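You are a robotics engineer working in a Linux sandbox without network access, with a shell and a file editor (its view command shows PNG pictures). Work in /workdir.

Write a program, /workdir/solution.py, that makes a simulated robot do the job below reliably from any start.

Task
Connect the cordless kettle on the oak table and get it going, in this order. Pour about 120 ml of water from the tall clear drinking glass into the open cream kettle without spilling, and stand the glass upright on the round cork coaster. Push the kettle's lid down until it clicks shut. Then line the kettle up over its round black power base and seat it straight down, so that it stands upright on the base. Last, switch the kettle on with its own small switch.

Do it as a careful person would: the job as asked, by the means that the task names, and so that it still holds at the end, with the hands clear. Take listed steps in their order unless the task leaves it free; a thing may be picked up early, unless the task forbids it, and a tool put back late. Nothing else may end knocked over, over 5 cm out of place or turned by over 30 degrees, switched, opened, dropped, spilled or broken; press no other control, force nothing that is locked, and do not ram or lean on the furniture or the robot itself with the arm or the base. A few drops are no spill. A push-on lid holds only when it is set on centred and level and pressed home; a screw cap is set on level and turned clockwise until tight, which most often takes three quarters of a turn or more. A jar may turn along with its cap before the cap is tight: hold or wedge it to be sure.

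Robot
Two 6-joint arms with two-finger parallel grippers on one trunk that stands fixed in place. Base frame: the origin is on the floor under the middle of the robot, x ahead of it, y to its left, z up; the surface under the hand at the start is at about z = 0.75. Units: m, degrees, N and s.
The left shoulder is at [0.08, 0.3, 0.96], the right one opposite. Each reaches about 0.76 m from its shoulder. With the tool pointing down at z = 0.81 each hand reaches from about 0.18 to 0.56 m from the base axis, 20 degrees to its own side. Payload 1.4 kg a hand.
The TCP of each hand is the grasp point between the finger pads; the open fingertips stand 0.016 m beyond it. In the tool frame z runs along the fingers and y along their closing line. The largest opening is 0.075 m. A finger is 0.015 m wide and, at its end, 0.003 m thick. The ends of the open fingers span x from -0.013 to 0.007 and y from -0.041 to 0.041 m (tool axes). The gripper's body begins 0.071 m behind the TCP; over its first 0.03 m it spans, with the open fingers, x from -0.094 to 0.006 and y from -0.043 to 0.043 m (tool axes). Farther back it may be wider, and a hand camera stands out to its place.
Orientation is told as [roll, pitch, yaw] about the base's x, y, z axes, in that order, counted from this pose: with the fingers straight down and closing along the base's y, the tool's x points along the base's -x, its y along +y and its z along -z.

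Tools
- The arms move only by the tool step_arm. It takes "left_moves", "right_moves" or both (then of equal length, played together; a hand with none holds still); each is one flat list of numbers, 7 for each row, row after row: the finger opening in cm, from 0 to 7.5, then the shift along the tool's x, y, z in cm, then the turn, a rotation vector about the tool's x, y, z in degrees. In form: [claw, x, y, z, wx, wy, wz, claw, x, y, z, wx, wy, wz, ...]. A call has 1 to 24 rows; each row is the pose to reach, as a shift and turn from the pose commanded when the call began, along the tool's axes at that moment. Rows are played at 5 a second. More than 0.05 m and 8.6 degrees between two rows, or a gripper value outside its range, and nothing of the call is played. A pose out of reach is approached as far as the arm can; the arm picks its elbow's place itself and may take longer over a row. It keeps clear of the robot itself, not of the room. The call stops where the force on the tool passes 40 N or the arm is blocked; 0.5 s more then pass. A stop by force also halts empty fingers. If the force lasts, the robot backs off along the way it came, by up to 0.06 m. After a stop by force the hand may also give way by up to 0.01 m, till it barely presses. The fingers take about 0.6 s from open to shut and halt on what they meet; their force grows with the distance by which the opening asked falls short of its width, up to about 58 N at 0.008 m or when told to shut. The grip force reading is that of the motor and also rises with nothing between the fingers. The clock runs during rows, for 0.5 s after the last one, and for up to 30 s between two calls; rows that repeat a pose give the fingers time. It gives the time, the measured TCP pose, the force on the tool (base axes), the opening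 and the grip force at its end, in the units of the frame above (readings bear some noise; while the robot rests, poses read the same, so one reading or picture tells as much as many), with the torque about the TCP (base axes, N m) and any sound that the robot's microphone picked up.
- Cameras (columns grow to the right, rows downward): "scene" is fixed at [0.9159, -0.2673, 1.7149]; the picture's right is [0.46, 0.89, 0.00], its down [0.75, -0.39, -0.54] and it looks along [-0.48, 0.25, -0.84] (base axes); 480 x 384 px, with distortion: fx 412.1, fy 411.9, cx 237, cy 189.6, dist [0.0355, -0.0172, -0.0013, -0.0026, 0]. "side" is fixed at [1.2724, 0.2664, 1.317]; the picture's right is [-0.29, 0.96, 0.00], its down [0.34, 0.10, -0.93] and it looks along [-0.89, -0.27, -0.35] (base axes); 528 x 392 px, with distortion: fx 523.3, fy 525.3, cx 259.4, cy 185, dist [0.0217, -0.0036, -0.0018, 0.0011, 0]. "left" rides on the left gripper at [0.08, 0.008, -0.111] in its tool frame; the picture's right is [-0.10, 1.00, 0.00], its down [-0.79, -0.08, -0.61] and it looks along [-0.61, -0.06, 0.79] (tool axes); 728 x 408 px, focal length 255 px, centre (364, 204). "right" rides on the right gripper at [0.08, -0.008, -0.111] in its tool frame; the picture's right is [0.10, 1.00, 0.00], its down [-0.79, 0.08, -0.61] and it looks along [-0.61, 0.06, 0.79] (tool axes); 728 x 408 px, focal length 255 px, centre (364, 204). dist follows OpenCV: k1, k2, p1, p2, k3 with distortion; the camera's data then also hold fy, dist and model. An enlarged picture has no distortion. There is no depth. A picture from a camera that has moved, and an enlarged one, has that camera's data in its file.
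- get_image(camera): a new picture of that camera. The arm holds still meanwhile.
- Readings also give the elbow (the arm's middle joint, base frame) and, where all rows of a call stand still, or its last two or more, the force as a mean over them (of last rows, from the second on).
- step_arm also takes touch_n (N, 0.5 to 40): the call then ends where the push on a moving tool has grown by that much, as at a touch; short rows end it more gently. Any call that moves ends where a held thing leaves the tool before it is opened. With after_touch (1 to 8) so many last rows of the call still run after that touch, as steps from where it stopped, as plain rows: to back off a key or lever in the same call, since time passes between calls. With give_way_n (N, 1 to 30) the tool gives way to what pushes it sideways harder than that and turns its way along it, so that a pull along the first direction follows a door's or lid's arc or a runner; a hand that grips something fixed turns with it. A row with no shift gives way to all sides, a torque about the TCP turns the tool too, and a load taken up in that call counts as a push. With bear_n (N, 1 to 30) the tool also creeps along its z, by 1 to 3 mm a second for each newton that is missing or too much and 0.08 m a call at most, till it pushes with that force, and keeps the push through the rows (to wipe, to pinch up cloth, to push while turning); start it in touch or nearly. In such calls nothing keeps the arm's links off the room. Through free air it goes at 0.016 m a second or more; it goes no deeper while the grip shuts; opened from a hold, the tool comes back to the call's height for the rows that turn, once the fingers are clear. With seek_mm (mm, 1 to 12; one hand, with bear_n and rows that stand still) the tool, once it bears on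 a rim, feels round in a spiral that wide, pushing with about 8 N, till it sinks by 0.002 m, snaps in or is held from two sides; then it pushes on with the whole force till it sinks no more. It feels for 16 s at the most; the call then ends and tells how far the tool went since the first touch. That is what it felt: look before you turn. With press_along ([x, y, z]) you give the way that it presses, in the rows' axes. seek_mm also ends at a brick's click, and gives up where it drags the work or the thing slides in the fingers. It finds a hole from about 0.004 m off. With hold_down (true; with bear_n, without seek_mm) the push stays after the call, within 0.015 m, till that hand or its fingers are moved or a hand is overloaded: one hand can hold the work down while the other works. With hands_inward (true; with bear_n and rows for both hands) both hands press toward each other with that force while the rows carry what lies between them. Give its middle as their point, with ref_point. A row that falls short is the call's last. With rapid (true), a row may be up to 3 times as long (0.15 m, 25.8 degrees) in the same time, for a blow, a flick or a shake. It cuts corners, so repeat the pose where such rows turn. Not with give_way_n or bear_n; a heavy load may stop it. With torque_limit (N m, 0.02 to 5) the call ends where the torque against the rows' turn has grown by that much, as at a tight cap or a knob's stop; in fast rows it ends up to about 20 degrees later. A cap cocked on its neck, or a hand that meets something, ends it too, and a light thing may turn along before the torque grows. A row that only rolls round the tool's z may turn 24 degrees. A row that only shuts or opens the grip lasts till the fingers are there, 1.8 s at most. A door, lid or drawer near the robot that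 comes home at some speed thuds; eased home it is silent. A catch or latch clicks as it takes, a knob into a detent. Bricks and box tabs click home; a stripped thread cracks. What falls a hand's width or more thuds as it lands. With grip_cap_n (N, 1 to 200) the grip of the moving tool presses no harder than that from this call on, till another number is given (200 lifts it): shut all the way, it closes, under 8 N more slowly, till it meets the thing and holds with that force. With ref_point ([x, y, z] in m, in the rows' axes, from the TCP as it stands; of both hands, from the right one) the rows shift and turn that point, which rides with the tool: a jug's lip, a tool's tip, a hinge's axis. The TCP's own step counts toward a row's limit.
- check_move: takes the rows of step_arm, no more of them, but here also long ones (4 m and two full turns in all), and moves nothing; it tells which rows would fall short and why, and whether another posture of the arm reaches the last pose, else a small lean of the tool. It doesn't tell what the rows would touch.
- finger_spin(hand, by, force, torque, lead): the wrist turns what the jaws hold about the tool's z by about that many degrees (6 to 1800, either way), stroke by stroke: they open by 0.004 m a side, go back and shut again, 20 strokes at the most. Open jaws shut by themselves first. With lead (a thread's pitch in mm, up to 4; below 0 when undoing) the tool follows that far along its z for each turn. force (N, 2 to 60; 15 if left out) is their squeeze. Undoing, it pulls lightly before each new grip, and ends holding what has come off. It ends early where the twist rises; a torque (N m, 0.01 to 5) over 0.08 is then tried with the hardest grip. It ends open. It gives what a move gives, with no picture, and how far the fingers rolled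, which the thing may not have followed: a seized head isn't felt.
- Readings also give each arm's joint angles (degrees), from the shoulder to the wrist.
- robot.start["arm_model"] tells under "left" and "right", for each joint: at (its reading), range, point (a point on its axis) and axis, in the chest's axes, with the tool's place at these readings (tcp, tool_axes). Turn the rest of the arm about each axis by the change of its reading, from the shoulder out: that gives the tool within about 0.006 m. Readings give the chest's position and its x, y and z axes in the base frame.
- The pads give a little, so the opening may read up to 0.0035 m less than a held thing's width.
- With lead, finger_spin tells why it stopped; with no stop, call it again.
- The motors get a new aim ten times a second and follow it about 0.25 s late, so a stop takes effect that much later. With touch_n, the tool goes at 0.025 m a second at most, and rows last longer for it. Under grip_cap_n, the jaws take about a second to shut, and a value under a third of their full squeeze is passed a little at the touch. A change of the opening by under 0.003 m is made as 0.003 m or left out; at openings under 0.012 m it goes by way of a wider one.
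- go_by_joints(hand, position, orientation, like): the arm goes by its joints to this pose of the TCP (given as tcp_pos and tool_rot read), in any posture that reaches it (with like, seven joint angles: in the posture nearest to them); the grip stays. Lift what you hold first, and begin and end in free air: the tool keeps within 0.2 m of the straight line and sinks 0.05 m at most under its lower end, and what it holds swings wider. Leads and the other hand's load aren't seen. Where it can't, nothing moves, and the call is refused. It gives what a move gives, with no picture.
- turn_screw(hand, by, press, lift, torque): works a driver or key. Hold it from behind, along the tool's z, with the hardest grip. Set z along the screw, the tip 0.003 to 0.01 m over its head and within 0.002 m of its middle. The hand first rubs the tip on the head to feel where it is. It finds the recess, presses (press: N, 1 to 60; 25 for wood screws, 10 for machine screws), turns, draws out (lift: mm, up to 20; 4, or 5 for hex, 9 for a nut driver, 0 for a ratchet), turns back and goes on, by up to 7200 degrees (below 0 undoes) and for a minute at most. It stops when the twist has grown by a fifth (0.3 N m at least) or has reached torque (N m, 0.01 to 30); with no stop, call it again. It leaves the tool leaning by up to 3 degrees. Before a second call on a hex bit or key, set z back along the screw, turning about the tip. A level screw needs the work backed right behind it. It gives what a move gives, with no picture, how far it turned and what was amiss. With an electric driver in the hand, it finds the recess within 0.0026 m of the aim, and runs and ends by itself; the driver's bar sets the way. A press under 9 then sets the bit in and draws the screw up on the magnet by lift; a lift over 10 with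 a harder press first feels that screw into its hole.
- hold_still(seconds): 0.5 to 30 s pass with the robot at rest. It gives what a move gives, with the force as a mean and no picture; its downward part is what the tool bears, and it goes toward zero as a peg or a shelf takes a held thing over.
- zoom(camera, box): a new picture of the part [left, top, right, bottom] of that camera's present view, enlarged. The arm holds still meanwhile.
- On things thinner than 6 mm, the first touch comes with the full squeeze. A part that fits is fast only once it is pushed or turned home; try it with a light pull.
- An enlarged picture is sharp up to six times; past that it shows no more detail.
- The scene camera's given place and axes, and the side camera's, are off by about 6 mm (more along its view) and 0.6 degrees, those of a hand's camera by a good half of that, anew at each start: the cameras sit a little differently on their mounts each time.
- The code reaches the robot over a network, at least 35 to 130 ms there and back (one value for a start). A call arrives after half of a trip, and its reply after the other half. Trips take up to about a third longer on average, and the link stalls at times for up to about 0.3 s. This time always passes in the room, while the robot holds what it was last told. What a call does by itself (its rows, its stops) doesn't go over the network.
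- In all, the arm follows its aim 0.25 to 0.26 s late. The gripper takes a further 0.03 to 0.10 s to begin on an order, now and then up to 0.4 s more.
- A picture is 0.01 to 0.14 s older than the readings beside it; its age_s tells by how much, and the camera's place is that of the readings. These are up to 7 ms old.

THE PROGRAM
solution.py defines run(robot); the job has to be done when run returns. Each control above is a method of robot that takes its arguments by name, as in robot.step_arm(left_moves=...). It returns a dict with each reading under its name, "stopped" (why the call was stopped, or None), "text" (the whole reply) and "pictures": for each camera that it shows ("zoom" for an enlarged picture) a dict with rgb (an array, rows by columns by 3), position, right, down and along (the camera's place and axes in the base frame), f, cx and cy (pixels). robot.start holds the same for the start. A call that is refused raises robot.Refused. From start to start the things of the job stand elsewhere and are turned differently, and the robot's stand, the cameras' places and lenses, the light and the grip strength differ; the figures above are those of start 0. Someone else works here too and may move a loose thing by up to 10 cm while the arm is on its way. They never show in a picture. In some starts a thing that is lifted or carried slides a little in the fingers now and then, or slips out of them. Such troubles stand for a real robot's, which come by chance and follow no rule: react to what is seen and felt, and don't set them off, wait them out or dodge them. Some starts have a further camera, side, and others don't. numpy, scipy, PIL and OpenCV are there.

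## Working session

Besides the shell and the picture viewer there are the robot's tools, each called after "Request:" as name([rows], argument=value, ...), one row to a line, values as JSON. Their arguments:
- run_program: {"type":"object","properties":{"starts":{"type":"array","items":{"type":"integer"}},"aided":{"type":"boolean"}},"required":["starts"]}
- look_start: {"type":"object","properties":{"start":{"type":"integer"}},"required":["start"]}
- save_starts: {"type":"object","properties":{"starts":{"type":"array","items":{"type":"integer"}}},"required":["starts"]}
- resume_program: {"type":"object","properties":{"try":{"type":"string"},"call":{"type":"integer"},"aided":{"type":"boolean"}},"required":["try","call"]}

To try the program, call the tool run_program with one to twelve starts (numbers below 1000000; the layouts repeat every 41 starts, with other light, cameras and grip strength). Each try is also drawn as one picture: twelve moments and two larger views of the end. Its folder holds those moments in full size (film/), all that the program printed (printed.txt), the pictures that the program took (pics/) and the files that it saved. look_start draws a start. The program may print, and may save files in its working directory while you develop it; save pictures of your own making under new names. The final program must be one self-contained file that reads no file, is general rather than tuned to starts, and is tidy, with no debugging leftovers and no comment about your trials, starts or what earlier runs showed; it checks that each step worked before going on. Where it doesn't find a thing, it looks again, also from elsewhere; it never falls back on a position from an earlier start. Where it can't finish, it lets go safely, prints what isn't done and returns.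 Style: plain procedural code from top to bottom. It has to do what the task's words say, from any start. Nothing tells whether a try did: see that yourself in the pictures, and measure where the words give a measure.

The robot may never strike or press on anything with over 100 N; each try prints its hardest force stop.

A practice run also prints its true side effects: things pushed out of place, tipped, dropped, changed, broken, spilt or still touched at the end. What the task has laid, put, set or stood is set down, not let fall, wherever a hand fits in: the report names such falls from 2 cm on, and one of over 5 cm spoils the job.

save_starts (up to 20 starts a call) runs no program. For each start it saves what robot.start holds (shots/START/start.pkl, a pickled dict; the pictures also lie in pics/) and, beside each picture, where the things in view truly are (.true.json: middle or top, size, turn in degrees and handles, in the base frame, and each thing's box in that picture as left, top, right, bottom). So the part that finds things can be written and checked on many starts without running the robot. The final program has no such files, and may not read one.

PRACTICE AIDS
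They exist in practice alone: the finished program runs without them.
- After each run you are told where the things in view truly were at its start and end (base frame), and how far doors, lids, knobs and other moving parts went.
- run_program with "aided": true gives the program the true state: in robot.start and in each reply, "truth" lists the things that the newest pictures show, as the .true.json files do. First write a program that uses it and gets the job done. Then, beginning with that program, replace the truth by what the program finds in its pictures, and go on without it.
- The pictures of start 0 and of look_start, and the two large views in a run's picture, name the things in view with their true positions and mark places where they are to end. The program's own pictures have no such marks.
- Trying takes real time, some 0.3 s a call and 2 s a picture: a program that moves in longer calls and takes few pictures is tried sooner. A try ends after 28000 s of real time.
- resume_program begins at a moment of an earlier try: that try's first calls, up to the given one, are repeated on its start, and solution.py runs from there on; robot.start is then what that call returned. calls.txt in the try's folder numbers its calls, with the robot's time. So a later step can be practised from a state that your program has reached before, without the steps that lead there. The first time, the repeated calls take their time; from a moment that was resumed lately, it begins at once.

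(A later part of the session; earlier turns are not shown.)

```bash
cd /workdir; cat src/p2*
```

```text
# ---------------------------------------------------------------- pictures

def make_view(camera, picture):
    T = at(*picture["position"])
    T[:3, :3] = Rotation.from_matrix(np.array([picture[k] for k in ("right", "down", "along")]).T).as_matrix()
    view = {"camera": camera, "rgb": np.asarray(picture["rgb"], np.float32), "given": T, "maps": {},
            "f": np.array([picture["f"], picture.get("fy", picture["f"])]), "dist": picture.get("dist"),
            "centre": np.array([picture["cx"], picture["cy"]]) - 0.5,
            "joints": {hand: read_joints(hand) for hand in HANDS}}
    if camera in HANDS:
        view["mount"] = inv(links(camera, read_joints(camera))[3]) @ T
    view["free"] = free_of_robot(view)
    return view


def camera_pose(view, x=None):
    x = now["x"] if x is None else x
    camera, errors = view["camera"], x[..., SLOT[view["camera"]]]
    if camera not in HANDS:
        return view["given"] @ pose_of(errors) @ pose_of(x[..., SLOT["shake"]])
    tool = stand(camera, x) @ links(camera, view["joints"][camera] + errors[..., :6])[3]
    return tool @ view["mount"] @ pose_of(errors[..., 12:]) @ pose_of(x[..., SLOT["shake"]])


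def to_pixels(view, points):
    """Pixels of points that are given in the camera's frame."""
    xy = points[..., :2] / np.maximum(points[..., 2:], 1e-3)
    if view["dist"] is not None:
        k1, k2, p1, p2, k3 = view["dist"]
        x, y = xy[..., 0], xy[..., 1]
        r2 = np.minimum(x * x + y * y, 1.5)
        k = 1 + r2 * (k1 + r2 * (k2 + r2 * k3))
        xy = np.stack([x * k + 2 * p1 * x * y + p2 * (r2 + 2 * x * x),
                       y * k + p1 * (r2 + 2 * y * y) + 2 * p2 * x * y], -1)
    return xy * view["f"] + view["centre"]


def project(view, points):
    return to_pixels(view, place(inv(camera_pose(view)), points))


def sample(image, uv):
    flat = np.clip(uv, -9, 9999).astype(np.float32).reshape(len(uv), -1, 2)
    chunks = [cv2.remap(image, flat[i:i + 30000], None, cv2.INTER_LINEAR) for i in range(0, len(flat), 30000)]
    return np.concatenate(chunks).reshape(uv.shape[:-1] + image.shape[2:])


def free_of_robot(view):
    """Marks the pixels of a new view that show neither arm and are not at its border."""
    free = np.zeros(view["rgb"].shape[:2], np.uint8)
    free[3:-3, 3:-3] = 1
    to_camera = inv(camera_pose(view))
    for hand in HANDS:
        centres, radii = arm_balls(hand, true_joints(hand))
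        centres = place(to_camera, centres)
        for centre, uv, radius in zip(centres, to_pixels(view, centres), radii):
            if centre[2] > 2 * radius + 0.02 and np.abs(uv).max() < 3000:
                cv2.circle(free, (int(uv[0]), int(uv[1])), int(view["f"][0] * radius / centre[2]) + 2, 0, -1)
        palm = np.vstack([PALM[:, :3], [(0.012, -0.03, -0.053), (0.012, 0.03, -0.053)]])
        for points in [finger_points(read_opening(hand), side) for side in (-1, 1)] + [palm]:
            points = place(to_camera @ tool_pose(hand), points)
            if points[:, 2].min() > 0.02:
                polygon = cv2.convexHull(to_pixels(view, points).astype(np.int32))
                cv2.fillConvexPoly(free, polygon, 0)
                cv2.polylines(free, [polygon], True, 0, 9)
    return free


def silhouette(corners, eye, step):
    """Points along the outline of a convex part as seen from the eye, and their outward normals."""
    middle = corners.mean(0)
    along = unit(middle - eye)
    across = unit(np.cross(along, [0.01, 0.02, 1]))
    rays = (corners - eye) @ np.array([across, np.cross(along, across), along]).T
    order = cv2.convexHull((rays[:, :2] / np.maximum(rays[:, 2:], 1e-3)).astype(np.float32), returnPoints=False)
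    loop = corners[np.r_[order.ravel(), order.ravel()[0]]]
    lengths = np.r_[0, np.cumsum(np.linalg.norm(np.diff(unit(loop - eye), axis=0), axis=1))]
    marks = np.arange(0.5 * step, lengths[-1] * np.linalg.norm(middle - eye), step) / np.linalg.norm(middle - eye)
    i = np.clip(np.searchsorted(lengths, marks) - 1, 0, len(loop) - 2)
    edges = loop[i + 1] - loop[i]
    points = loop[i] + edges * ((marks - lengths[i]) / (lengths[i + 1] - lengths[i] + 1e-12))[:, None]
    normals = unit(np.cross(edges, points - eye))
    return points, normals * np.sign(np.sum(normals * (points - middle), 1))[:, None]


def ray_entry(planes, eye, rays):
    """The share of each ray at which it enters a convex part; infinite where it misses."""
    slope = rays @ planes[:, :3].T
    share = -(planes[:, :3] @ eye + planes[:, 3]) / np.where(np.abs(slope) < 1e-12, 1e-12, slope)
    enter, leave = np.where(slope < 0, share, 0).max(1), np.where(slope >= 0, share, np.inf).min(1)
    return np.where(enter < leave, enter, np.inf)


def outline(name, T, eye, step=0.005):
    """The edges that a thing at T shows to the eye: points and normals in its frame, and shades."""
    own_eye = place(inv(T), eye[None])[0]
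    pieces = [silhouette(corners, own_eye, step) for corners, _, _ in now["parts"][name]]
    points, normals = np.vstack([p for p, _ in pieces]), np.vstack([n for _, n in pieces])
    shades = np.concatenate([np.full(len(p), shade) for (p, _), (_, _, shade) in zip(pieces, now["parts"][name])])
    beside = place(T, points + 0.0012 * normals)
    black = (shades == DARK) | (shades == MARK)
    seen = np.ones(len(points), bool)
    for other, U in [(name, T)] + [(other, pose(other)) for other in now["known"] - {name}]:
        local = place(inv(U), np.vstack([eye, beside]))
        for _, planes, shade in now["parts"][other]:
            if shade < CLEAR or (shade == CLEAR and other != name):
                entry = ray_entry(planes, local[0], local[1:] - local[0])
                seen &= (entry > 0.985) & ~(black & (shade == DARK) & np.isfinite(entry))
    seen &= (shades != CLEAR) | (points[:, 2] < 0.169)
    if name == "kettle":
        seen &= ~((shades == CREAM) & (points[:, 2] > 0.178)) & ~((shades == MARK) & (points[:, 0] < -0.045))
    return points[seen], normals[seen], shades[seen]


def finger_outline():
    """The edges of the wide open fingertips as their own camera sees them."""
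    corners = FINGER_EDGE + [0, WIDEST / 2, 0]
    shares = np.linspace(0.1, 0.9, 6)[:, None, None]
    points = (corners[:-1] + shares * np.diff(corners, axis=0)).reshape(-1, 3)
    normals = unit(np.cross(np.tile(np.diff(corners, axis=0), (6, 1)), points - CAMERA_SPOT))
    mirror = [1, -1, 1]
    return np.vstack([points, points * mirror]), np.vstack([normals, normals * mirror]), np.full(2 * len(points), GREY)


def picture_maps(view, blur):
    """Maps of brightness gradient, of edge direction and of how well each shade fits the colour."""
    if blur not in view["maps"]:
        logs = np.log(view["rgb"] + 20)
        light, warmth = logs.mean(-1), logs[..., 0] - logs[..., 2]
        smooth = cv2.GaussianBlur(np.dstack([light, 1.5 * warmth, 2.5 * (logs[..., 1] - light)]), (0, 0), blur)
        gx, gy = [cv2.Sobel(smooth, cv2.CV_32F, *order) * (blur / 3) for order in ((1, 0), (0, 1))]
        xx, yy, xy = [cv2.GaussianBlur((a * b).sum(-1), (0, 0), blur) for a, b in ((gx, gx), (gy, gy), (gx, gy))]
        bright = np.clip((light - 4.3) / 0.3, 0, 1)
        fits = np.dstack([(4.95 - light) / 0.35, np.minimum(bright, (0.55 - warmth) / 0.15),
                          np.minimum(bright, (warmth - 0.22) / 0.15), np.minimum(bright, (0.33 - warmth) / 0.15)])
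        fits = cv2.dilate(cv2.GaussianBlur(np.clip(fits, 0, 1), (0, 0), 0.7), np.ones((2 * int(blur) + 1,) * 2))
        view["maps"][blur] = (np.dstack([gx[..., 0], gy[..., 0], xx - yy, 2 * xy]),
                              np.dstack([xx + yy, view["free"]]), fits)
    return view["maps"][blur]


def edge_scores(view, uv, normals, shades, blur):
    """How well each outline point lies on an edge of its kind (up to 1), and whether it is in view."""
    first, second, fits = picture_maps(view, blur)
    normals = normals.astype(np.float32)
    g, (energy, free) = sample(first, uv), np.moveaxis(sample(second, uv), -1, 0)
    nx, ny = normals[..., 0], normals[..., 1]
    lined_up = (g[..., 2] * (nx * nx - ny * ny) + g[..., 3] * (2 * nx * ny)) / (energy + 0.03 ** 2)
    lined_up = lined_up * np.where(lined_up > 0, (1 + lined_up) / 2, np.float32(0.4))
    shades = np.where(shades == MARK, DARK, shades)
    rise = np.tanh((g[..., 0] * nx + g[..., 1] * ny) / 0.3) * np.maximum(lined_up, 0.2)
    fit = sample(fits, uv - 2 * normals)[..., np.arange(len(shades)), np.minimum(shades, WHITE)]
    fit = np.where(shades >= CLEAR, 1, fit)
    return (fit * np.where(np.isin(shades, (DARK, GREY)), rise, lined_up) - 0.4 * (1 - fit)) * free, free


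def in_camera(view, name, x):
    if name == "fingers":
        return inv(view["mount"] @ pose_of(x[..., SLOT[view["camera"]]][..., 12:]))
    return inv(camera_pose(view, x)) @ pose_of(x[..., SLOT[name]])


def trace(view, name):
    """Pixels, normals and shades of a thing's outline in a view, and how the pixels follow the estimate."""
    points, normals, shades = finger_outline() if name == "fingers" else outline(
        name, pose(name), camera_pose(view)[:3, 3])
    T = in_camera(view, name, now["x"] + np.vstack([np.zeros(SIZE), 1e-5 * np.eye(SIZE)]))
    spots = place(T, points)
    uv = to_pixels(view, spots)
    near = (spots[0, :, 2] > 0.03) & ((uv[0] > -25) & (uv[0] < np.array(view["free"].shape[::-1]) + 25)).all(1)
    normals = normals @ T[0, :3, :3].T
    return (uv[0, near], unit(normals[near, :2]), shades[near],
            np.moveaxis((uv[1:, near] - uv[0, near]) / 1e-5, 0, -1), view["f"][0] / spots[0, near, 2])


def search_nearby(view, name):
    """Move the estimate, within its uncertainty, to where a thing's outline best lies on edges."""
    uv, normals, shades, J, _ = [a[::2] for a in trace(view, name)]
    root = np.linalg.cholesky(now["P"] + 1e-14 * np.eye(SIZE))
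    _, sizes, ways = np.linalg.svd((J @ root).reshape(-1, SIZE) / np.sqrt(len(uv)), full_matrices=False)
    ways, sizes = root @ ways[sizes > 0.8].T, sizes[sizes > 0.8]
    if len(sizes) == 0:
        return
    moves = (J @ ways).reshape(-1, len(sizes)).astype(np.float32)
    random = np.random.default_rng(0)
    tries = random.normal(size=(int(np.clip(5 * np.prod(1 + sizes / 1.5), 200, 12000)), len(sizes))) * 1.2
    tries[0] = 0
    for blur, scatter in ((2.5, 3.0), (2.5, 2.0), (1.2, 1.2), (1.2, 0.7), (1.2, 0)):
        shifted = uv.astype(np.float32) + (tries.astype(np.float32) @ moves.T).reshape(len(tries), -1, 2)
        scores = edge_scores(view, shifted, normals, shades, blur)[0].sum(1) - 0.3 * np.sum(tries ** 2, 1)
        best = tries[np.argsort(-scores)[:25]]
        steps = random.normal(size=(25, 30, len(sizes))) * np.minimum(scatter / sizes, 0.5)
        tries = np.vstack([best, (best[:, None] + steps).reshape(-1, len(sizes))])
    now["x"] = now["x"] + ways @ tries[0]


def nearest_edges(view, uv, normals, shades, reach):
    """For each outline point, the distance along its normal to the best edge; NaN without one."""
    offsets = np.arange(-reach - 1.5, reach + 1.6, 0.5)
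    sideways = np.array([-1.5, 0, 1.5])[:, None] * normals[:, None, None, ::-1] * [1, -1]
    spots = uv[:, None, None] + offsets[:, None, None] * normals[:, None, None] + sideways
    colours = sample(cv2.GaussianBlur(view["rgb"], (0, 0), 0.7), spots).mean(2)
    steps = colours[:, 3:-1] - colours[:, 1:-3]
    rise = steps.mean(-1)
    change = np.linalg.norm(steps, axis=-1) / 1.7 + 1.5 * np.linalg.norm(steps - rise[..., None], axis=-1)
    dark = np.isin(shades, (DARK, MARK, GREY))[:, None]
    edge = np.where(dark, rise, change)
    strength = np.where(dark, rise * 60 / (colours.mean(-1)[:, :-4] + 20), change)
    peak = (edge[:, 1:-1] >= edge[:, :-2]) & (edge[:, 1:-1] >= edge[:, 2:]) & (strength[:, 1:-1] > 3)
    merit = peak * np.minimum(strength, 20 + 0.1 * strength)[:, 1:-1] * np.exp(-(offsets[3:-3] / reach) ** 2)
    rows, best = np.arange(len(uv)), merit.argmax(1)
    a, b, c = [edge[rows, best + i] for i in range(3)]
    found = offsets[3:-3][best] + 0.5 * np.clip(0.5 * (a - c) / np.minimum(a - 2 * b + c, -1e-6), -0.5, 0.5)
    return np.where((merit[rows, best] > 0) & (sample(view["free"], uv[:, None])[:, 0] > 0), found, np.nan)


def fit_outline(view, name, prior):
    """Fit the estimate to the edges near a thing's outline; gives the covariance that goes with it."""
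    covariance = now["P"]
    for reach in (5, 3, 3):
        uv, normals, shades, J, scale = trace(view, name)
        if len(uv) < 10:
            break
        sigma = np.hypot(0.4, scale * np.choose(shades, [0.4, 0.5, 0.6, 10, 1, 0.7, 0.7, 0.2]) / 1000)
        gap = nearest_edges(view, uv, normals, shades, reach)
        good = np.isfinite(gap)
        H = np.sum(J * normals[..., None], 1)[good] / sigma[good, None]
        gap = gap[good] / sigma[good]
        step = np.zeros(SIZE)
        for _ in range(6):
            weights = 1 / (1 + ((gap - H @ step) / (0.5 * reach)) ** 2) ** 2 / 9
            covariance = np.linalg.solve(np.eye(SIZE) + now["P"] @ (H.T * weights) @ H, now["P"])
            step = prior - now["x"] + covariance @ (H.T @ (weights * (gap - H @ (prior - now["x"]))))
        now["x"] = now["x"] + step
    return (covariance + covariance.T) / 2


LEAST_SUPPORT = {"kettle": 0.4, "base": 0.45, "coaster": 0.3, "glass": 0.25, "bowl": 0.25, "fingers": 0.42}
SURE = 0.08


def support(view, name):
    """By how much a thing's outline lies on edges better than is needed; 0 if too little of it is in view."""
    uv, normals, shades, _, _ = trace(view, name)
    if len(uv) < 25:
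        return 0.0
    scores, free = edge_scores(view, uv[None], normals, shades, 1.2)
    if free.sum() < (60 if name == "kettle" else 25):
        return 0.0
    rim = shades == RIM
    on_rim = scores[0, rim].sum() / free[0, rim].sum() if free[0, rim].sum() > 12 else 1
    return min(scores.sum() / free.sum(), on_rim) - LEAST_SUPPORT[name]


def take_in(view, name):
    """Update the estimate from a thing's outline in a view, if it is there. Gives its support."""
    if now.get("shaken") is not view:
        forget("shake", 0, spread(0.0012, 0.2) if view["camera"] in HANDS else spread(0.0003, 0.02))
        now["shaken"] = view
    if len(trace(view, name)[0]) < 25:
        return 0.0
    prior = now["x"]
    search_nearby(view, name)
    covariance = fit_outline(view, name, prior)
    merit = support(view, name)
    now["x"], now["P"] = (now["x"], covariance) if merit > 0 else (prior, now["P"])
    return merit


def place_scores(view, name, x, y, yaw, blur):
    """Summed edge scores, and the count of points in view, of a thing standing at each of these near places."""
    camera = camera_pose(view)
    middle = np.argmin(np.hypot(x - x.mean(), y - y.mean()))
    facing = np.arctan2(camera[1, 3] - y, camera[0, 3] - x)
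    poses = at(x, y, TABLE) @ rot(2, yaw + 0 * x if name == "kettle" else facing)
    points, normals, shades = outline(name, poses[middle], camera[:3, 3], 0.01 if name == "kettle" else 0.007)
    if len(points) < 5:
        return 0 * x, 0 * x
    T = inv(camera) @ poses
    uv = to_pixels(view, place(T, points).astype(np.float32))
    scores, free = edge_scores(view, uv, unit((normals @ T[middle, :3, :3].T)[:, :2]), shades, blur)
    return scores.sum(1), free.sum(1)


def best_place(views, name, x, y, yaw, blur):
    scores, counts = np.sum([place_scores(view, name, x, y, yaw, blur) for view in views], 0)
    scores = scores / (counts + 10 + 10 * len(views))
    return scores.max(), x[scores.argmax()], y[scores.argmax()], yaw


def search_table(views, name, low, high):
    """The pose between two corners of the table at which a thing best fits all the views."""
    step, tile, turn = (0.008, 0.16, 15 * DEG) if name == "kettle" else (0.004, 0.072, 2 * np.pi)
    corners = grid(np.arange(low[0], high[0], tile), np.arange(low[1], high[1], tile), np.arange(0, 6.2, turn))
    rough = [best_place(views, name, *grid(x + np.arange(0, tile, step), y + np.arange(0, tile, step)), yaw,
                        1.2 if name == "glass" else 2.5) for x, y, yaw in zip(*corners)]
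    near = np.linspace(-step, step, 9)
    _, x, y, yaw = max(best_place(views, name, *grid(x + near, y + near), yaw + more, 1.2)
                       for _, x, y, yaw in sorted(rough)[-6:]
                       for more in (np.arange(-2, 3) * turn / 4 if name == "kettle" else [0]))
    return at(x, y, TABLE) @ rot(2, yaw)


def find(name, views, low, high):
    """Search the views for a thing on the table, and keep the place that most of them bear out."""
    before = now["x"].copy(), now["P"].copy()
    groups = [[view for view in views if view["camera"] == camera] for camera in ("scene", "side", *HANDS)]
    groups = [[]] * (name in now["known"]) + [group for group in groups if group] + [views]
    tried, best = [], (0.0, *before)
    for group in groups:
        now.update(x=before[0].copy(), P=before[1].copy(), shaken=None)
        T = search_table(group, name, low, high) if group else pose(name)
        if name != "kettle":
            T = at(*T[:3, 3]) @ rot(2, yaw_of(pose(name)))
        if any(apart(T, other) + 0.1 * abs(wrap(yaw_of(T) - yaw_of(other))) < 0.02 for other in tried):
            continue
        stands_at(name, T, 0.012, 5)
        rest = [view for view in views if not any(view is other for other in group)]
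        merits = [take_in(view, name) for view in group + rest]
        if min(merits) >= 0:
            tried.append(pose(name))
        best = max(best, (sum(merits), now["x"], now["P"]), key=lambda entry: entry[0])
        if min(merits) >= 0 and sum(merit > SURE for merit in merits) >= np.clip(len(views) - 1, 2, 4):
            break
    now.update(x=best[1], P=best[2], shaken=None)
    if best[0] < 0.15:
        now["known"].discard(name)
    return name in now["known"]


def ring_pixels(view, radius, heights, level):
    """Pixels and outward normals of rings in the glass, and how far each normal points up the glass."""
    G = pose("glass")
    ring = rings((radius, 0), count=72)
    ring[:, 2] = -level * ring[:, :2] @ G[2, :2] / G[2, 2]
    uv = project(view, place(G @ at(z=heights), ring))
    normals = unit((np.roll(uv, 1, 1) - np.roll(uv, -1, 1))[..., ::-1] * [1, -1])
    normals *= np.sign(np.sum(normals * (uv - uv.mean(1, keepdims=True)), -1, keepdims=True))
    return uv, normals, np.sum(normals * unit(uv[-1] - uv[0]), -1)


def mean_in_view(scores, free, weights):
    return np.sum(scores * free * weights, 1) / np.maximum(np.sum(free * weights, 1), 0.5 * weights.sum(1))


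def clearest(heights, scores):
    """The height at which the scores peak, and by how much they pass those at any other."""
    near = np.abs(heights - heights[scores.argmax()]) < 0.006
    peak = near * np.maximum(scores - 0.7 * scores.max(), 0) + 1e-9
    return np.average(heights, weights=peak), scores.max() - np.max(scores[~near], initial=0.1)


def water_level(view, lowest, highest):
    """The height of the water over the glass's foot, taken from the rim if that shows, and how clear it is.

    The surface shows as a disc that is greener and darker than what lies beyond its far and near edges.
    """
    if take_in(view, "glass") <= 0:
        return 0.0, -1.0
    heights = GLASS_HEIGHT + np.arange(-0.012, 0.012, 0.00025)
    uv, normals, up = ring_pixels(view, 0.029, heights, False)
    rim, rim_clear = clearest(heights, mean_in_view(*edge_scores(view, uv, normals, np.full(72, RIM), 1.2), up ** 2))
    heights = np.arange(lowest, highest, 0.00025)
    uv, normals, up = ring_pixels(view, BORE - 0.0003, heights, True)
    logs = cv2.GaussianBlur(np.log(view["rgb"] + 20), (0, 0), 0.8)
    steps = np.mean([sample(logs, uv + k * normals) - sample(logs, uv - k * normals) for k in (1.5, 2.5)], 0)
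    scores = 0.7 * np.tanh((steps[..., 0] - steps[..., 1]) / 0.02) + 0.3 * np.tanh(steps.mean(-1) / 0.06)
    arcs = [mean_in_view(scores, sample(view["free"], uv), np.maximum(side * up, 0)) for side in (-1, 1)]
    water, clear = clearest(heights, np.minimum(*arcs))
    return (water - rim + GLASS_HEIGHT, clear) if rim_clear > 0.12 else (water, 0.6 * clear)
```

```bash
cd /workdir; cat src/p3* src/p4*
```

```text
# ---------------------------------------------------------------- clearance

BULK = {"glass": (GLASS_RADIUS, GLASS_HEIGHT), "coaster": (0.05, COASTER_HEIGHT),
        "base": (0.091, BASE_RIM), "bowl": (0.046, 0.095)}
CENTRE = {"glass": (0, 0, 0.06), "kettle": (0.01, 0, 0.09)}
SHELL = {"glass": rings(*[(GLASS_RADIUS, z) for z in np.linspace(0, GLASS_HEIGHT, 7)], count=8),
         "kettle": np.vstack([rings((0.079, 0), (0.076, 0.06), (0.069, 0.12), (0.061, 0.196), count=14),
                              HANDLE_PATH + [HANDLE_RADIUS, 0, 0], [(-0.076, 0, 0.19)],
                              place(SWITCH, np.array([(0.014, -0.012, 0), (0.014, 0.012, 0)]))])}


def from_cylinder(points, radius, low, high):
    out = np.hypot(points[..., 0], points[..., 1]) - radius
    over = np.maximum(low - points[..., 2], points[..., 2] - high)
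    return np.hypot(np.maximum(out, 0), np.maximum(over, 0)) + np.minimum(np.maximum(out, over), 0)


def from_segment(points, a, b):
    a, b = np.array(a), np.array(b)
    share = np.clip((points - a) @ (b - a) / np.sum((b - a) ** 2), 0, 1)
    return np.linalg.norm(points - a - share[..., None] * (b - a), axis=-1)


def from_thing(name, T, points):
    points = place(inv(T), points)
    if name != "kettle":
        return from_cylinder(points, BULK[name][0], 0, BULK[name][1])
    on_lid = place(inv(lid_pose(now["lid"])), points)
    gaps = [from_cylinder(points, np.interp(points[..., 2], [0.03, 0.196], [0.078, 0.06]), 0, KETTLE_HEIGHT),
            from_segment(points, (-0.05, 0, 0.183), (-0.064, 0, 0.188)) - 0.012,
            from_segment(points, SWITCH[:3, 3] * [0.6, 0.6, 1], SWITCH[:3, 3]) - 0.013,
            np.maximum(from_cylinder(on_lid, 0.0585, 0.192, 0.204), -0.042 - on_lid[..., 0]),
            from_cylinder(on_lid + [0.011, 0, 0], 0.013, 0.2, 0.226)]
    bends = HANDLE_PATH[[0, 2, 4, 5, 7, 9]]
    return np.min(gaps + [from_segment(points, a, b) - HANDLE_RADIUS for a, b in zip(bends, bends[1:])], 0)


def from_arm(hand, q, points):
    _, elbow, wrist, tool = [stand(hand) @ T for T in links(hand, q)]
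    hub, palm, camera = place(tool, np.array([(-0.0442, 0, -0.1664), (-0.0442, 0, -0.07), (0.087, 0, -0.119)]))
    shoulder, elbow, wrist, tool = [T[:3, 3] for T in (arm_root(hand), elbow, wrist, tool)]
    limbs = [(shoulder, elbow, 0.055), (elbow, wrist, 0.05), (wrist, hub, 0.06),
             (hub, palm, 0.07), (palm, tool, 0.05), (palm, camera, 0.03)]
    return np.min([from_segment(points, a, b) - radius for a, b, radius in limbs], 0)


def from_room(hand, points):
    """Distance from the trunk, the wall with its plugs, the table's crowded ends and the other arm."""
    x, y, z = np.moveaxis(points, -1, 0)
    wall, other = now["wall"], other_hand(hand)
    return np.min([np.maximum(x - 0.166, z - 0.857), np.hypot(x - 0.01, y) - 0.045,
                   from_cylinder(np.stack([x - 0.06, np.abs(y) - 0.3, z], -1), 0.064, 0.8, 0.995),
                   wall - y, from_segment(points, (0.3, wall - 0.015, 0.89), (0.8, wall - 0.015, 0.89)) - 0.03,
                   np.max([y + 0.49, z - 0.97, 0.27 - x], 0), np.max([0.7 - x, z - 0.9, 0.05 - y], 0),
                   from_arm(other, true_joints(other), points)], 0)


def other_hand(hand):
    return "left" if hand == "right" else "right"


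def margin(hand, q, opening, touching=None, grip=None, weight=0.0):
    """The least room that an arm has at true joint angles, to things and to its joints' ends.

    The fingers may touch the thing named. With a grip, the tool's pose on it, that thing rides along.
    """
    tool = tool_at(hand, q)
    centres, radii = arm_balls(hand, q)
    fingers = place(tool, np.vstack([finger_points(opening, side) for side in (-1, 1)]))
    points = np.concatenate([centres[..., 2:, :], fingers], -2)
    radii = np.r_[radii[2:], np.zeros(fingers.shape[-2])]
    gaps = [points[..., 2] - TABLE - radii]
    if grip is not None:
        points = np.concatenate([points, place(tool @ inv(grip), SHELL[touching])], -2)
        radii = np.r_[radii, np.zeros(len(SHELL[touching]))]
    gaps.append(from_room(hand, points) - radii)
    for name in now["known"]:
        if name != touching:
            gaps.append(from_thing(name, pose(name), points) - radii)
        elif grip is None:
            gaps.append(from_thing(name, pose(name), points[..., radii > 0, :]) - radii[radii > 0])
    turns = joint_room(q - joint_zeros(hand))
    if weight:
        turns = np.minimum(turns, joint_room(q - joint_zeros(hand) - weight * sag_of(hand, q, touching, grip)))
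    for shunned in now["shunned"][hand]:
        turns = np.minimum(turns, np.linalg.norm(q - shunned, axis=-1) - 12 * DEG)
    return np.minimum(np.concatenate(gaps, -1).min(-1), 0.008 + 0.2 * turns)


def sag_of(hand, q, name, grip):
    return sag_per_newton(hand, q, place(inv(grip), np.array([CENTRE[name]]))[0])


def sinkage(hand, poses, name, grip, weight):
    """How far the tool trails its aim when it carries a thing at these poses."""
    q = joints_for(hand, poses @ grip)
    lag = tool_at(hand, q - weight * sag_of(hand, q, name, grip)) - tool_at(hand, q)
    return np.linalg.norm(lag[..., :3, 3], axis=-1)


def room_at(hand, poses, *how):
    return margin(hand, joints_for(hand, poses), *how)


def supposing(name, T, plan, *arguments):
    """What a plan gives if a thing stood at T."""
    kept, now["x"] = now["x"], now["x"].copy()
    now["x"][SLOT[name]] = six_of(T)
    result = plan(*arguments)
    now["x"] = kept
    return result


def rate(hand, paths, *how):
    """A merit for each path of tool poses, which grows with its room; -1 where it is too tight."""
    room = np.concatenate([room_at(hand, part, *how) for part in np.array_split(paths, len(paths) // 100 + 1)])
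    merit = np.minimum(room.min(1), 0.015) + 0.2 * np.minimum(room, 0.04).mean(1)
    return np.where(room.min(1) > 0.003, merit, -1)


# ---------------------------------------------------------------- moving

FINGERS_DOWN = np.diag([-1.0, 1.0, -1.0])


def call(name, **arguments):
    reply = getattr(now["robot"], name)(**arguments)
    if "left_tcp_pos" in reply:
        now["reply"] = reply
    now["clicks"] += sum("heard" in words and "click" in words for words in reply["text"].splitlines())
    return reply


def read_pose(hand):
    T = at(*now["reply"][hand + "_tcp_pos"])
    T[:3, :3] = Rotation.from_euler("xyz", now["reply"][hand + "_tool_rot"], True).as_matrix() @ FINGERS_DOWN
    return T


def play(hand, aims):
    """Send commanded poses as the rows of one call."""
    first = now["aim"][hand]
    rows = [np.r_[100 * now["opening"][hand], 100 * (inv(first) @ T)[:3, 3], turn_between(first, T) / DEG]
            for T in aims]
    reply = call("step_arm", **{hand + "_moves": np.concatenate(rows).tolist()})
    now["aim"][hand] = aims[-1]
    if reply["stopped"]:
        now["aim"][hand], now["trim"][hand] = read_pose(hand), np.zeros(6)
        take_up_aim(hand)
        raise RuntimeError(f"the {hand} arm stopped: {reply['stopped']}")
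    return "would meet" not in reply["text"]


def set_opening(hand, opening):
    now["opening"][hand] = opening
    play(hand, [now["aim"][hand]])


def drive(hand, path, step=0.04, angle=8 * DEG, sag=0.0):
    """Take an arm through true joint angles, easing in and out and aiming off by its trim and sag."""
    path = np.atleast_2d(path)
    now["wanted"][hand] = path[-1]
    path = np.vstack([solve_arm(hand, now["aim"][hand]), path - joint_zeros(hand) + now["trim"][hand] - sag])
    fine = np.linspace(0, len(path) - 1, 20 * len(path))
    path = np.array([np.interp(fine, np.arange(len(path)), column) for column in path.T]).T
    poses = links(hand, path)[3]
    steps = inv(poses[:-1]) @ poses[1:]
    rows = np.r_[0, np.cumsum(np.maximum(np.linalg.norm(steps[:, :3, 3], axis=1) / step,
                                         Rotation.from_matrix(steps[:, :3, :3]).magnitude() / angle))]
    calls = int(rows[-1] / 22) + 1
    count = int(rows[-1] / calls) + 3
    speeds = np.minimum(np.minimum(np.arange(count) + 1, count - np.arange(count)), 3)
    for done in range(calls):
        marks = (done + np.cumsum(speeds) / speeds.sum()) * rows[-1] / calls
        free = play(hand, links(hand, np.array([np.interp(marks, rows, column) for column in path.T]).T)[3])
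    if not free and np.linalg.norm(tool_at(hand, now["wanted"][hand]) - tool_pose(hand), axis=0)[3] > 0.02:
        now["shunned"][hand].append(now["wanted"][hand])
        take_up_aim(hand)
        raise RuntimeError(f"the {hand} arm comes too near to the robot")


def move(hand, goal, step=0.02):
    """Take the empty hand along a straight line."""
    drive(hand, joints_for(hand, line(tool_pose(hand), goal)), step, 6 * DEG)


def learn_trim(hand):
    """From now on aim off by what the last move has fallen short; gives that shortfall at the TCP."""
    lacking = now["wanted"][hand] - true_joints(hand)
    now["trim"][hand] = now["trim"][hand] + np.clip(lacking, -2.5 * DEG, 2.5 * DEG)
    return np.linalg.norm(tool_at(hand, now["wanted"][hand])[:3, 3] - tool_pose(hand)[:3, 3])


def take_up_aim(hand):
    """Make sure that the pose which the robot holds as commanded is the one that is noted here."""
    T, q, held = read_pose(hand), read_joints(hand), now["held"]
    if holds(hand) and still_held():
        T = links(hand, np.clip(q - held["weight"] * sag_of(hand, q, held["name"], held["grip"]), LOWEST, HIGHEST))[3]
    turns = Rotation.from_matrix(T[:3, :3] @ FINGERS_DOWN).as_euler("xyz", True)
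    call("go_by_joints", hand=hand, position=T[:3, 3].tolist(), orientation=turns.tolist(),
         like=list(now["reply"][hand + "_joint angles"]))
    now["aim"][hand] = T


def route(hand, nodes):
    """The cheapest way by straight joint moves from the first node to the second; tight spots cost dearly."""
    opening = max(now["opening"][hand], read_opening(hand))
    room = margin(hand, nodes, opening)
    least = min(0.015, room[:2].min() - 0.003)
    nodes = nodes[room >= least]
    a, b = np.triu_indices(len(nodes), 1)
    shares = np.linspace(0, 1, 18)[:, None]
    between = nodes[a, None] + shares * (nodes[b] - nodes[a])[:, None]
    room = np.concatenate([margin(hand, part, opening) for part in np.array_split(between, len(a) // 100 + 1)])
    lengths = np.linalg.norm((nodes[b] - nodes[a]) * [1, 1, 1, 0.5, 0.5, 0.3], axis=1)
    costs = np.zeros((len(nodes), len(nodes)))
    costs[a, b] = (room.min(1) >= least) * (0.1 + lengths * (1 + np.mean((0.04 / np.maximum(room, 0.008)) ** 2, 1)))
    next_node = dijkstra(costs, directed=False, indices=1, return_predecessors=True)[1]
    order = [0]
    while order[-1] > 1 or len(order) == 1:
        order.append(next_node[order[-1]])
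    return nodes[order[1:]] if order[-1] == 1 else None


def travel(hand, goal, opening):
    """Take the empty hand to a pose, by a way that keeps clear of everything."""
    for _ in range(2):
        present, wanted = [margin(hand, true_joints(hand), width) for width in (read_opening(hand), opening)]
        if present < 0.002 or wanted < min(0.01, present - 0.002):
            back_off(hand, opening)
    now["opening"][hand], now["trim"][hand] = opening, np.zeros(6)
    ends = np.array([tool_pose(hand), goal])
    nearby = [at(z=up) @ ends @ at(z=-back) for up, back in ((0, 0), (0.06, 0), (0, 0.06), (0.08, 0.06), (0.16, 0.04))]
    poses = np.concatenate(nearby + [survey_poses(hand)])
    x, y, z, heading, down = np.random.default_rng(0).uniform(
        (0.2, -0.1, 1.0, -1.6, 0.2), (0.55, 0.42, 1.25, 0.8, 1.2), (30, 5)).T
    aloft = at(x, y * HANDS[hand], z) @ pointing(heading * HANDS[hand], down)
    for nodes in (poses, np.concatenate([poses, aloft])):
        way = route(hand, joints_for(hand, nodes))
        if way is not None:
            break
    else:
        raise RuntimeError(f"the {hand} arm finds no free way")
    for q in way:
        drive(hand, q)
    if np.linalg.norm(read_pose(hand)[:3, 3] - now["aim"][hand][:3, 3]) > 0.02:
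        take_up_aim(hand)
        drive(hand, way[-1])


def back_off(hand, opening):
    """Draw the hand some centimetres away from what it is at, to where its fingers can take this opening."""
    T = tool_pose(hand)
    level = unit(T[:3, 2] * [1, 1, 0])
    ways = [-T[:3, 2], -level, (0, 0, 1), unit([0, 0, 1] - level), unit([0, 0, 2.5] - level)]
    poses = at(*np.moveaxis(np.array(ways)[:, None] * np.linspace(0.012, 0.06, 5)[:, None], -1, 0)) @ T
    room = room_at(hand, poses, read_opening(hand))
    merit = 4 * np.minimum(room, 0.012).mean(1) + np.minimum(room[:, -1], 0.02)
    move(hand, poses[np.argmax(merit + np.minimum(room_at(hand, poses[:, -1], opening), 0.03)), -1])


def survey_poses(hand):
    """Poses above all things from which a hand's camera overlooks its side of the table."""
    spots = {"left": [(0.25, 0.29, 1.085, -20, 60), (0.22, 0.17, 1.09, -10, 56)],
             "right": [(0.25, -0.29, 1.085, 20, 60), (0.25, -0.41, 1.06, 26, 50)]}
    return np.array([at(x, y, z) @ pointing(heading * DEG, down * DEG) for x, y, z, heading, down in spots[hand]])


def rise(hand):
    """Lift a hand straight up from where it starts, tipping it no more than its wrist needs."""
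    T = tool_pose(hand)
    for height in (T[2, 3] + 0.07, 1.02):
        poses = at(*T[:2, 3], height) @ pointing(0, np.arange(90, 50, -3) * DEG)
        move(hand, poses[np.argmax(joint_room(joints_for(hand, poses)) > 0)], 0.04)
    take_up_aim(hand)
    drive(hand, joints_for(hand, survey_poses(hand)[0]))


# ---------------------------------------------------------------- looking

# The parts of the table in which the things are searched, as two corners each.
AREAS = {"kettle": ((0.3, -0.22), (0.72, 0.4)), "base": ((0.27, 0.08), (0.72, 0.5)),
         "coaster": ((0.33, -0.46), (0.8, 0.0)), "bowl": ((0.25, -0.5), (0.65, -0.15)),
         "glass": ((0.22, -0.45), (0.78, 0.03))}
MIDDLE = {"kettle": (0.13, 0.22), "base": (0.01, 0.16), "coaster": (0.0, 0.13), "glass": (0.09, 0.14)}


def look(camera, around=None, radius=None):
    """A new view from a camera: all that it sees, or enlarged around a point."""
    if around is None:
        view = make_view(camera, call("get_image", camera=camera)["pictures"][camera])
        if read_opening(camera) > WIDEST - 0.001:
            take_in(dict(view, free=np.ones_like(view["free"]), maps={}), "fingers")
            view["free"] = free_of_robot(view)
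        return view
    whole = dict(now["whole"][camera], joints={hand: read_joints(hand) for hand in HANDS})
    spot = place(inv(camera_pose(whole)), np.array([around]))[0]
    size = np.array(whole["rgb"].shape[1::-1])
    half = np.minimum(size * np.maximum(radius * whole["f"][0] / np.linalg.norm(spot) / size[1], 1 / 12), size / 2)
    middle = np.clip(to_pixels(whole, spot), half, size - half)
    box = np.r_[middle - half, middle + half].round().astype(int).tolist()
    return make_view(camera, call("zoom", camera=camera, box=box)["pictures"]["zoom"])


def fixed_cameras():
    return [camera for camera in ("scene", "side") if camera in now["whole"]]


def look_at(name, cameras, more=0.0):
    height, radius = MIDDLE[name]
    return [look(camera, (pose(name) @ at(z=height))[:3, 3], radius + more) for camera in cameras]


def survey(names):
    """Find these things from above the table, with a second try from other places."""
    for spot in range(2):
        for hand in HANDS:
            if not holds(hand):
                travel(hand, survey_poses(hand)[spot], WIDEST)
        views = [look(hand) for hand in HANDS] + [look("right", (0.47, -0.2, 0.82), 0.2)]
        for camera in fixed_cameras():
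            views += [look(camera, (0.5, -0.22, 0.82), 0.25), look(camera, (0.5, 0.15, 0.87), 0.3)]
        near = {name: pose(name)[:2, 3] + [[-0.14], [0.14]] for name in now["known"] if spot == 0}
        names = [name for name in names if not find(name, views, *near.get(name, AREAS[name]))]
        if set(names) <= {"bowl"}:
            return
    raise RuntimeError("not found: " + ", ".join(names))


def know_all():
    missing = [name for name in AREAS if name not in now["known"]]
    if set(missing) - {"bowl"}:
        survey(missing)


def convincing(merits):
    return max(merits) > SURE and sum(merits) > SURE


def observe(name, views):
    """Update a standing thing from new views, and from more if need be; gives how far it has gone."""
    before, views = pose(name), list(views)
    loosen(name, spread([0.0015, 0.0015, 0], [0, 0, name == "kettle"]))
    merits = [take_in(view, name) for view in views]
    for camera in list(HANDS) + fixed_cameras():
        if not convincing(merits) and all(view["camera"] != camera for view in views):
            views += look_at(name, [camera], 0.1)
            merits.append(take_in(views[-1], name))
    if not convincing(merits) and not find(name, views, before[:2, 3] - 0.13, before[:2, 3] + 0.13):
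        raise RuntimeError(f"the {name} is not where it was")
    return apart(before, pose(name)) + 0.1 * abs(wrap(yaw_of(before) - yaw_of(pose(name))))


def watch(hand, name, T, other_poses):
    """Bring the idle hand's camera to see a thing at T, out of the way of the other hand at the given poses."""
    target = (T @ at(z=MIDDLE[name][0]))[:3, 3]
    x, y, z, dip = grid([0.2, 0.26, 0.32, 0.42], HANDS[hand] * np.array([-0.04, 0.03, 0.1, 0.17, 0.25]),
                        [0.98, 1.04, 1.1, 1.17], np.array([12, 18]) * DEG)
    eyes = np.c_[x, y, z][:, None]
    down = np.arctan2(z - target[2], np.hypot(target[0] - x, target[1] - y))
    poses = at(x, y, z) @ pointing(np.arctan2(target[1] - y, target[0] - x), down + dip) @ at(*-CAMERA_SPOT)
    rays = eyes + np.linspace(0.05, 0.7, 12)[:, None] * (target - eyes)
    centres, radii = arm_balls(hand, joints_for(hand, poses))
    centres, radii = np.concatenate([centres, poses[:, None, :3, 3]], 1), np.r_[radii, 0.05]
    other = other_hand(hand)
    busy = joints_for(other, np.asarray(other_poses))
    room = np.min([room_at(hand, poses, WIDEST)] + [(from_arm(other, q, centres) - radii).min(1) / 2 for q in busy], 0)
    gaps = [from_thing(thing, pose(thing), rays) for thing in {"kettle", "bowl"} & now["known"]]
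    sight = np.min(gaps + [from_arm(other, busy[-1], rays)], (0, 2))
    merit = np.minimum(sight, 0.04) - 0.03 * np.abs(down - 38 * DEG) - 0.05 * np.linalg.norm(target - eyes[:, 0], axis=1)
    travel(hand, poses[np.argmax(merit - 5 * np.maximum(0.025 - room, 0))], WIDEST)


# ---------------------------------------------------------------- holding

def holds(hand):
    return now["held"] is not None and now["held"]["hand"] == hand


def reach(hand, name, ways, opening):
    """Bring the tool to the last of some poses on a thing, looking at the thing from each of them."""
    travel(hand, pose(name) @ ways[0], opening)
    now["way_out"][hand] = inv(ways[-1]) @ ways[0]
    for way in list(ways[1:]) + [ways[-1]]:
        if observe(name, [look(hand)]) > 0.025:
            raise RuntimeError(f"the {name} has been moved")
        learn_trim(hand)
        move(hand, pose(name) @ way, 0.015)


def grasp(hand, name, opening, width):
    """Shut the fingers and check by their gap that they hold the thing."""
    set_opening(hand, 0.0)
    now["held"] = {"hand": hand, "name": name, "grip": inv(pose(name)) @ tool_pose(hand), "home": pose(name),
                   "opening": opening, "width": width, "weight": 0.0}
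    if not still_held():
        raise RuntimeError(f"the fingers have missed the {name}")


def still_held():
    return abs(read_opening(now["held"]["hand"]) - now["held"]["width"]) < 0.006


def follow(slide=0.001, degrees=0.5):
    """Tie the held thing to its hand in the estimate; it may have slid and turned that much between the pads."""
    hand, name, grip = [now["held"][key] for key in ("hand", "name", "grip")]
    nudges = 1e-5 * np.vstack([np.zeros(SIZE + 6), np.eye(SIZE + 6)])
    x = now["x"] + nudges[:, :SIZE]
    tools = stand(hand, x) @ links(hand, read_joints(hand) + x[:, SLOT[hand]][:, :6])[3]
    sixes = np.array([six_of(T) for T in tools @ pose_of(nudges[:, SIZE:]) @ inv(grip)])
    J = wrap(sixes[1:] - sixes[0]).T / 1e-5
    A = np.eye(SIZE)
    A[SLOT[name]] = J[:, :SIZE]
    slip = J[:, SIZE:] * spread([slide, 0.3 * slide, slide], [0.4 * degrees, degrees, 0.4 * degrees])
    now["x"] = now["x"].copy()
    now["x"][SLOT[name]] = sixes[0]
    now["P"] = A @ now["P"] @ A.T + 1e-12 * np.eye(SIZE)
    now["P"][SLOT[name], SLOT[name]] += slip @ slip.T


def observe_held(views):
    """Update from new views how the held thing lies in the hand."""
    held = now["held"]
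    before = now["x"], now["P"]
    for slide, degrees in ((0.004, 3), (0.012, 8)):
        now.update(x=before[0].copy(), P=before[1].copy())
        loosen(held["hand"], np.r_[np.full(6, 0.2 * DEG), np.zeros(12)])
        follow(slide, degrees)
        merits = [take_in(view, held["name"]) for view in views]
        if convincing(merits):
            held["grip"] = inv(pose(held["name"])) @ tool_pose(held["hand"])
            return
    raise RuntimeError(f"the {held['name']} is not seen in the hand")


def carry(poses, weights=None, step=0.03, angle=6 * DEG):
    """Take the held thing through some poses, aiming off for the weight that the arm bears at each."""
    held = now["held"]
    hand = held["hand"]
    weights = np.broadcast_to(held["weight"] if weights is None else weights, len(poses))
    q = joints_for(hand, np.asarray(poses) @ held["grip"])
    held["weight"] = weights[-1]
    drive(hand, q, step, angle, sag_of(hand, q, held["name"], held["grip"]) * weights[:, None])
    if not still_held():
        raise RuntimeError(f"the {held['name']} has slipped from the fingers")
    follow()


def upright(T):
    return at(*T[:3, 3]) @ rot(2, yaw_of(T))


def lift(height, weight):
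    rise_by = np.linspace(0, 1, 10)
    carry(at(z=height * rise_by) @ upright(pose(now["held"]["name"])), weight * np.minimum(0.2 + 1.3 * rise_by, 1),
          0.012, 2.5 * DEG)


def carry_paths(start, goal):
    """Ways from one upright pose to another: straight or bowed, turning early or late."""
    dx, dy, up, late = [a[:, None] for a in grid([0, -0.06, 0.06], [0, -0.06, 0.06], [0, 0.05, 0.12], [1, 0.5, 2])]
    t = np.linspace(0, 1, 15)[1:]
    bow = 4 * t * (1 - t)
    x, y, z = start[:3, 3, None] + t * (goal - start)[:3, 3, None]
    turn = wrap(yaw_of(goal) - yaw_of(start))
    paths = at(x + bow * dx, y + bow * dy, z + bow * up) @ rot(2, yaw_of(start) + turn * t ** late)
    return paths, (0.02 * np.hypot(dx, dy) + 0.05 * up + 0.0003 * (late != 1))[:, 0]


def way_to(goal):
    """The best way for the held thing to an upright pose."""
    held = now["held"]
    paths, costs = carry_paths(upright(pose(held["name"])), goal)
    merits = rate(held["hand"], paths @ held["grip"], held["width"], held["name"], held["grip"], held["weight"])
    if merits.max() < 0:
        raise RuntimeError(f"there is no free way for the {held['name']}")
    return paths[np.argmax(merits - costs)]


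def set_down(goal):
    """Lower the held thing straight onto its place, until that bears all its weight."""
    height = pose(now["held"]["name"])[2, 3] - goal[2, 3]
    heights, shares = np.r_[np.linspace(0.8, 0, 5) * height, np.zeros(5)], np.r_[np.ones(5), np.linspace(0.8, 0, 5)]
    carry(at(z=heights) @ goal, now["held"]["weight"] * shares, 0.007, 2 * DEG)


def draw_back(hand):
    if now["way_out"][hand] is not None:
        way_out, now["way_out"][hand] = now["way_out"][hand], None
        move(hand, tool_pose(hand) @ way_out)


def let_go():
    """Ease the arm, open the fingers and draw them back the way they came."""
    held = now["held"]
    hand = held["hand"]
    follow()
    now["held"], now["trim"][hand] = None, np.zeros(6)
    stands_at(held["name"], pose(held["name"]), 0.006, 4)
    drive(hand, true_joints(hand))
    set_opening(hand, held["opening"])
    draw_back(hand)
```

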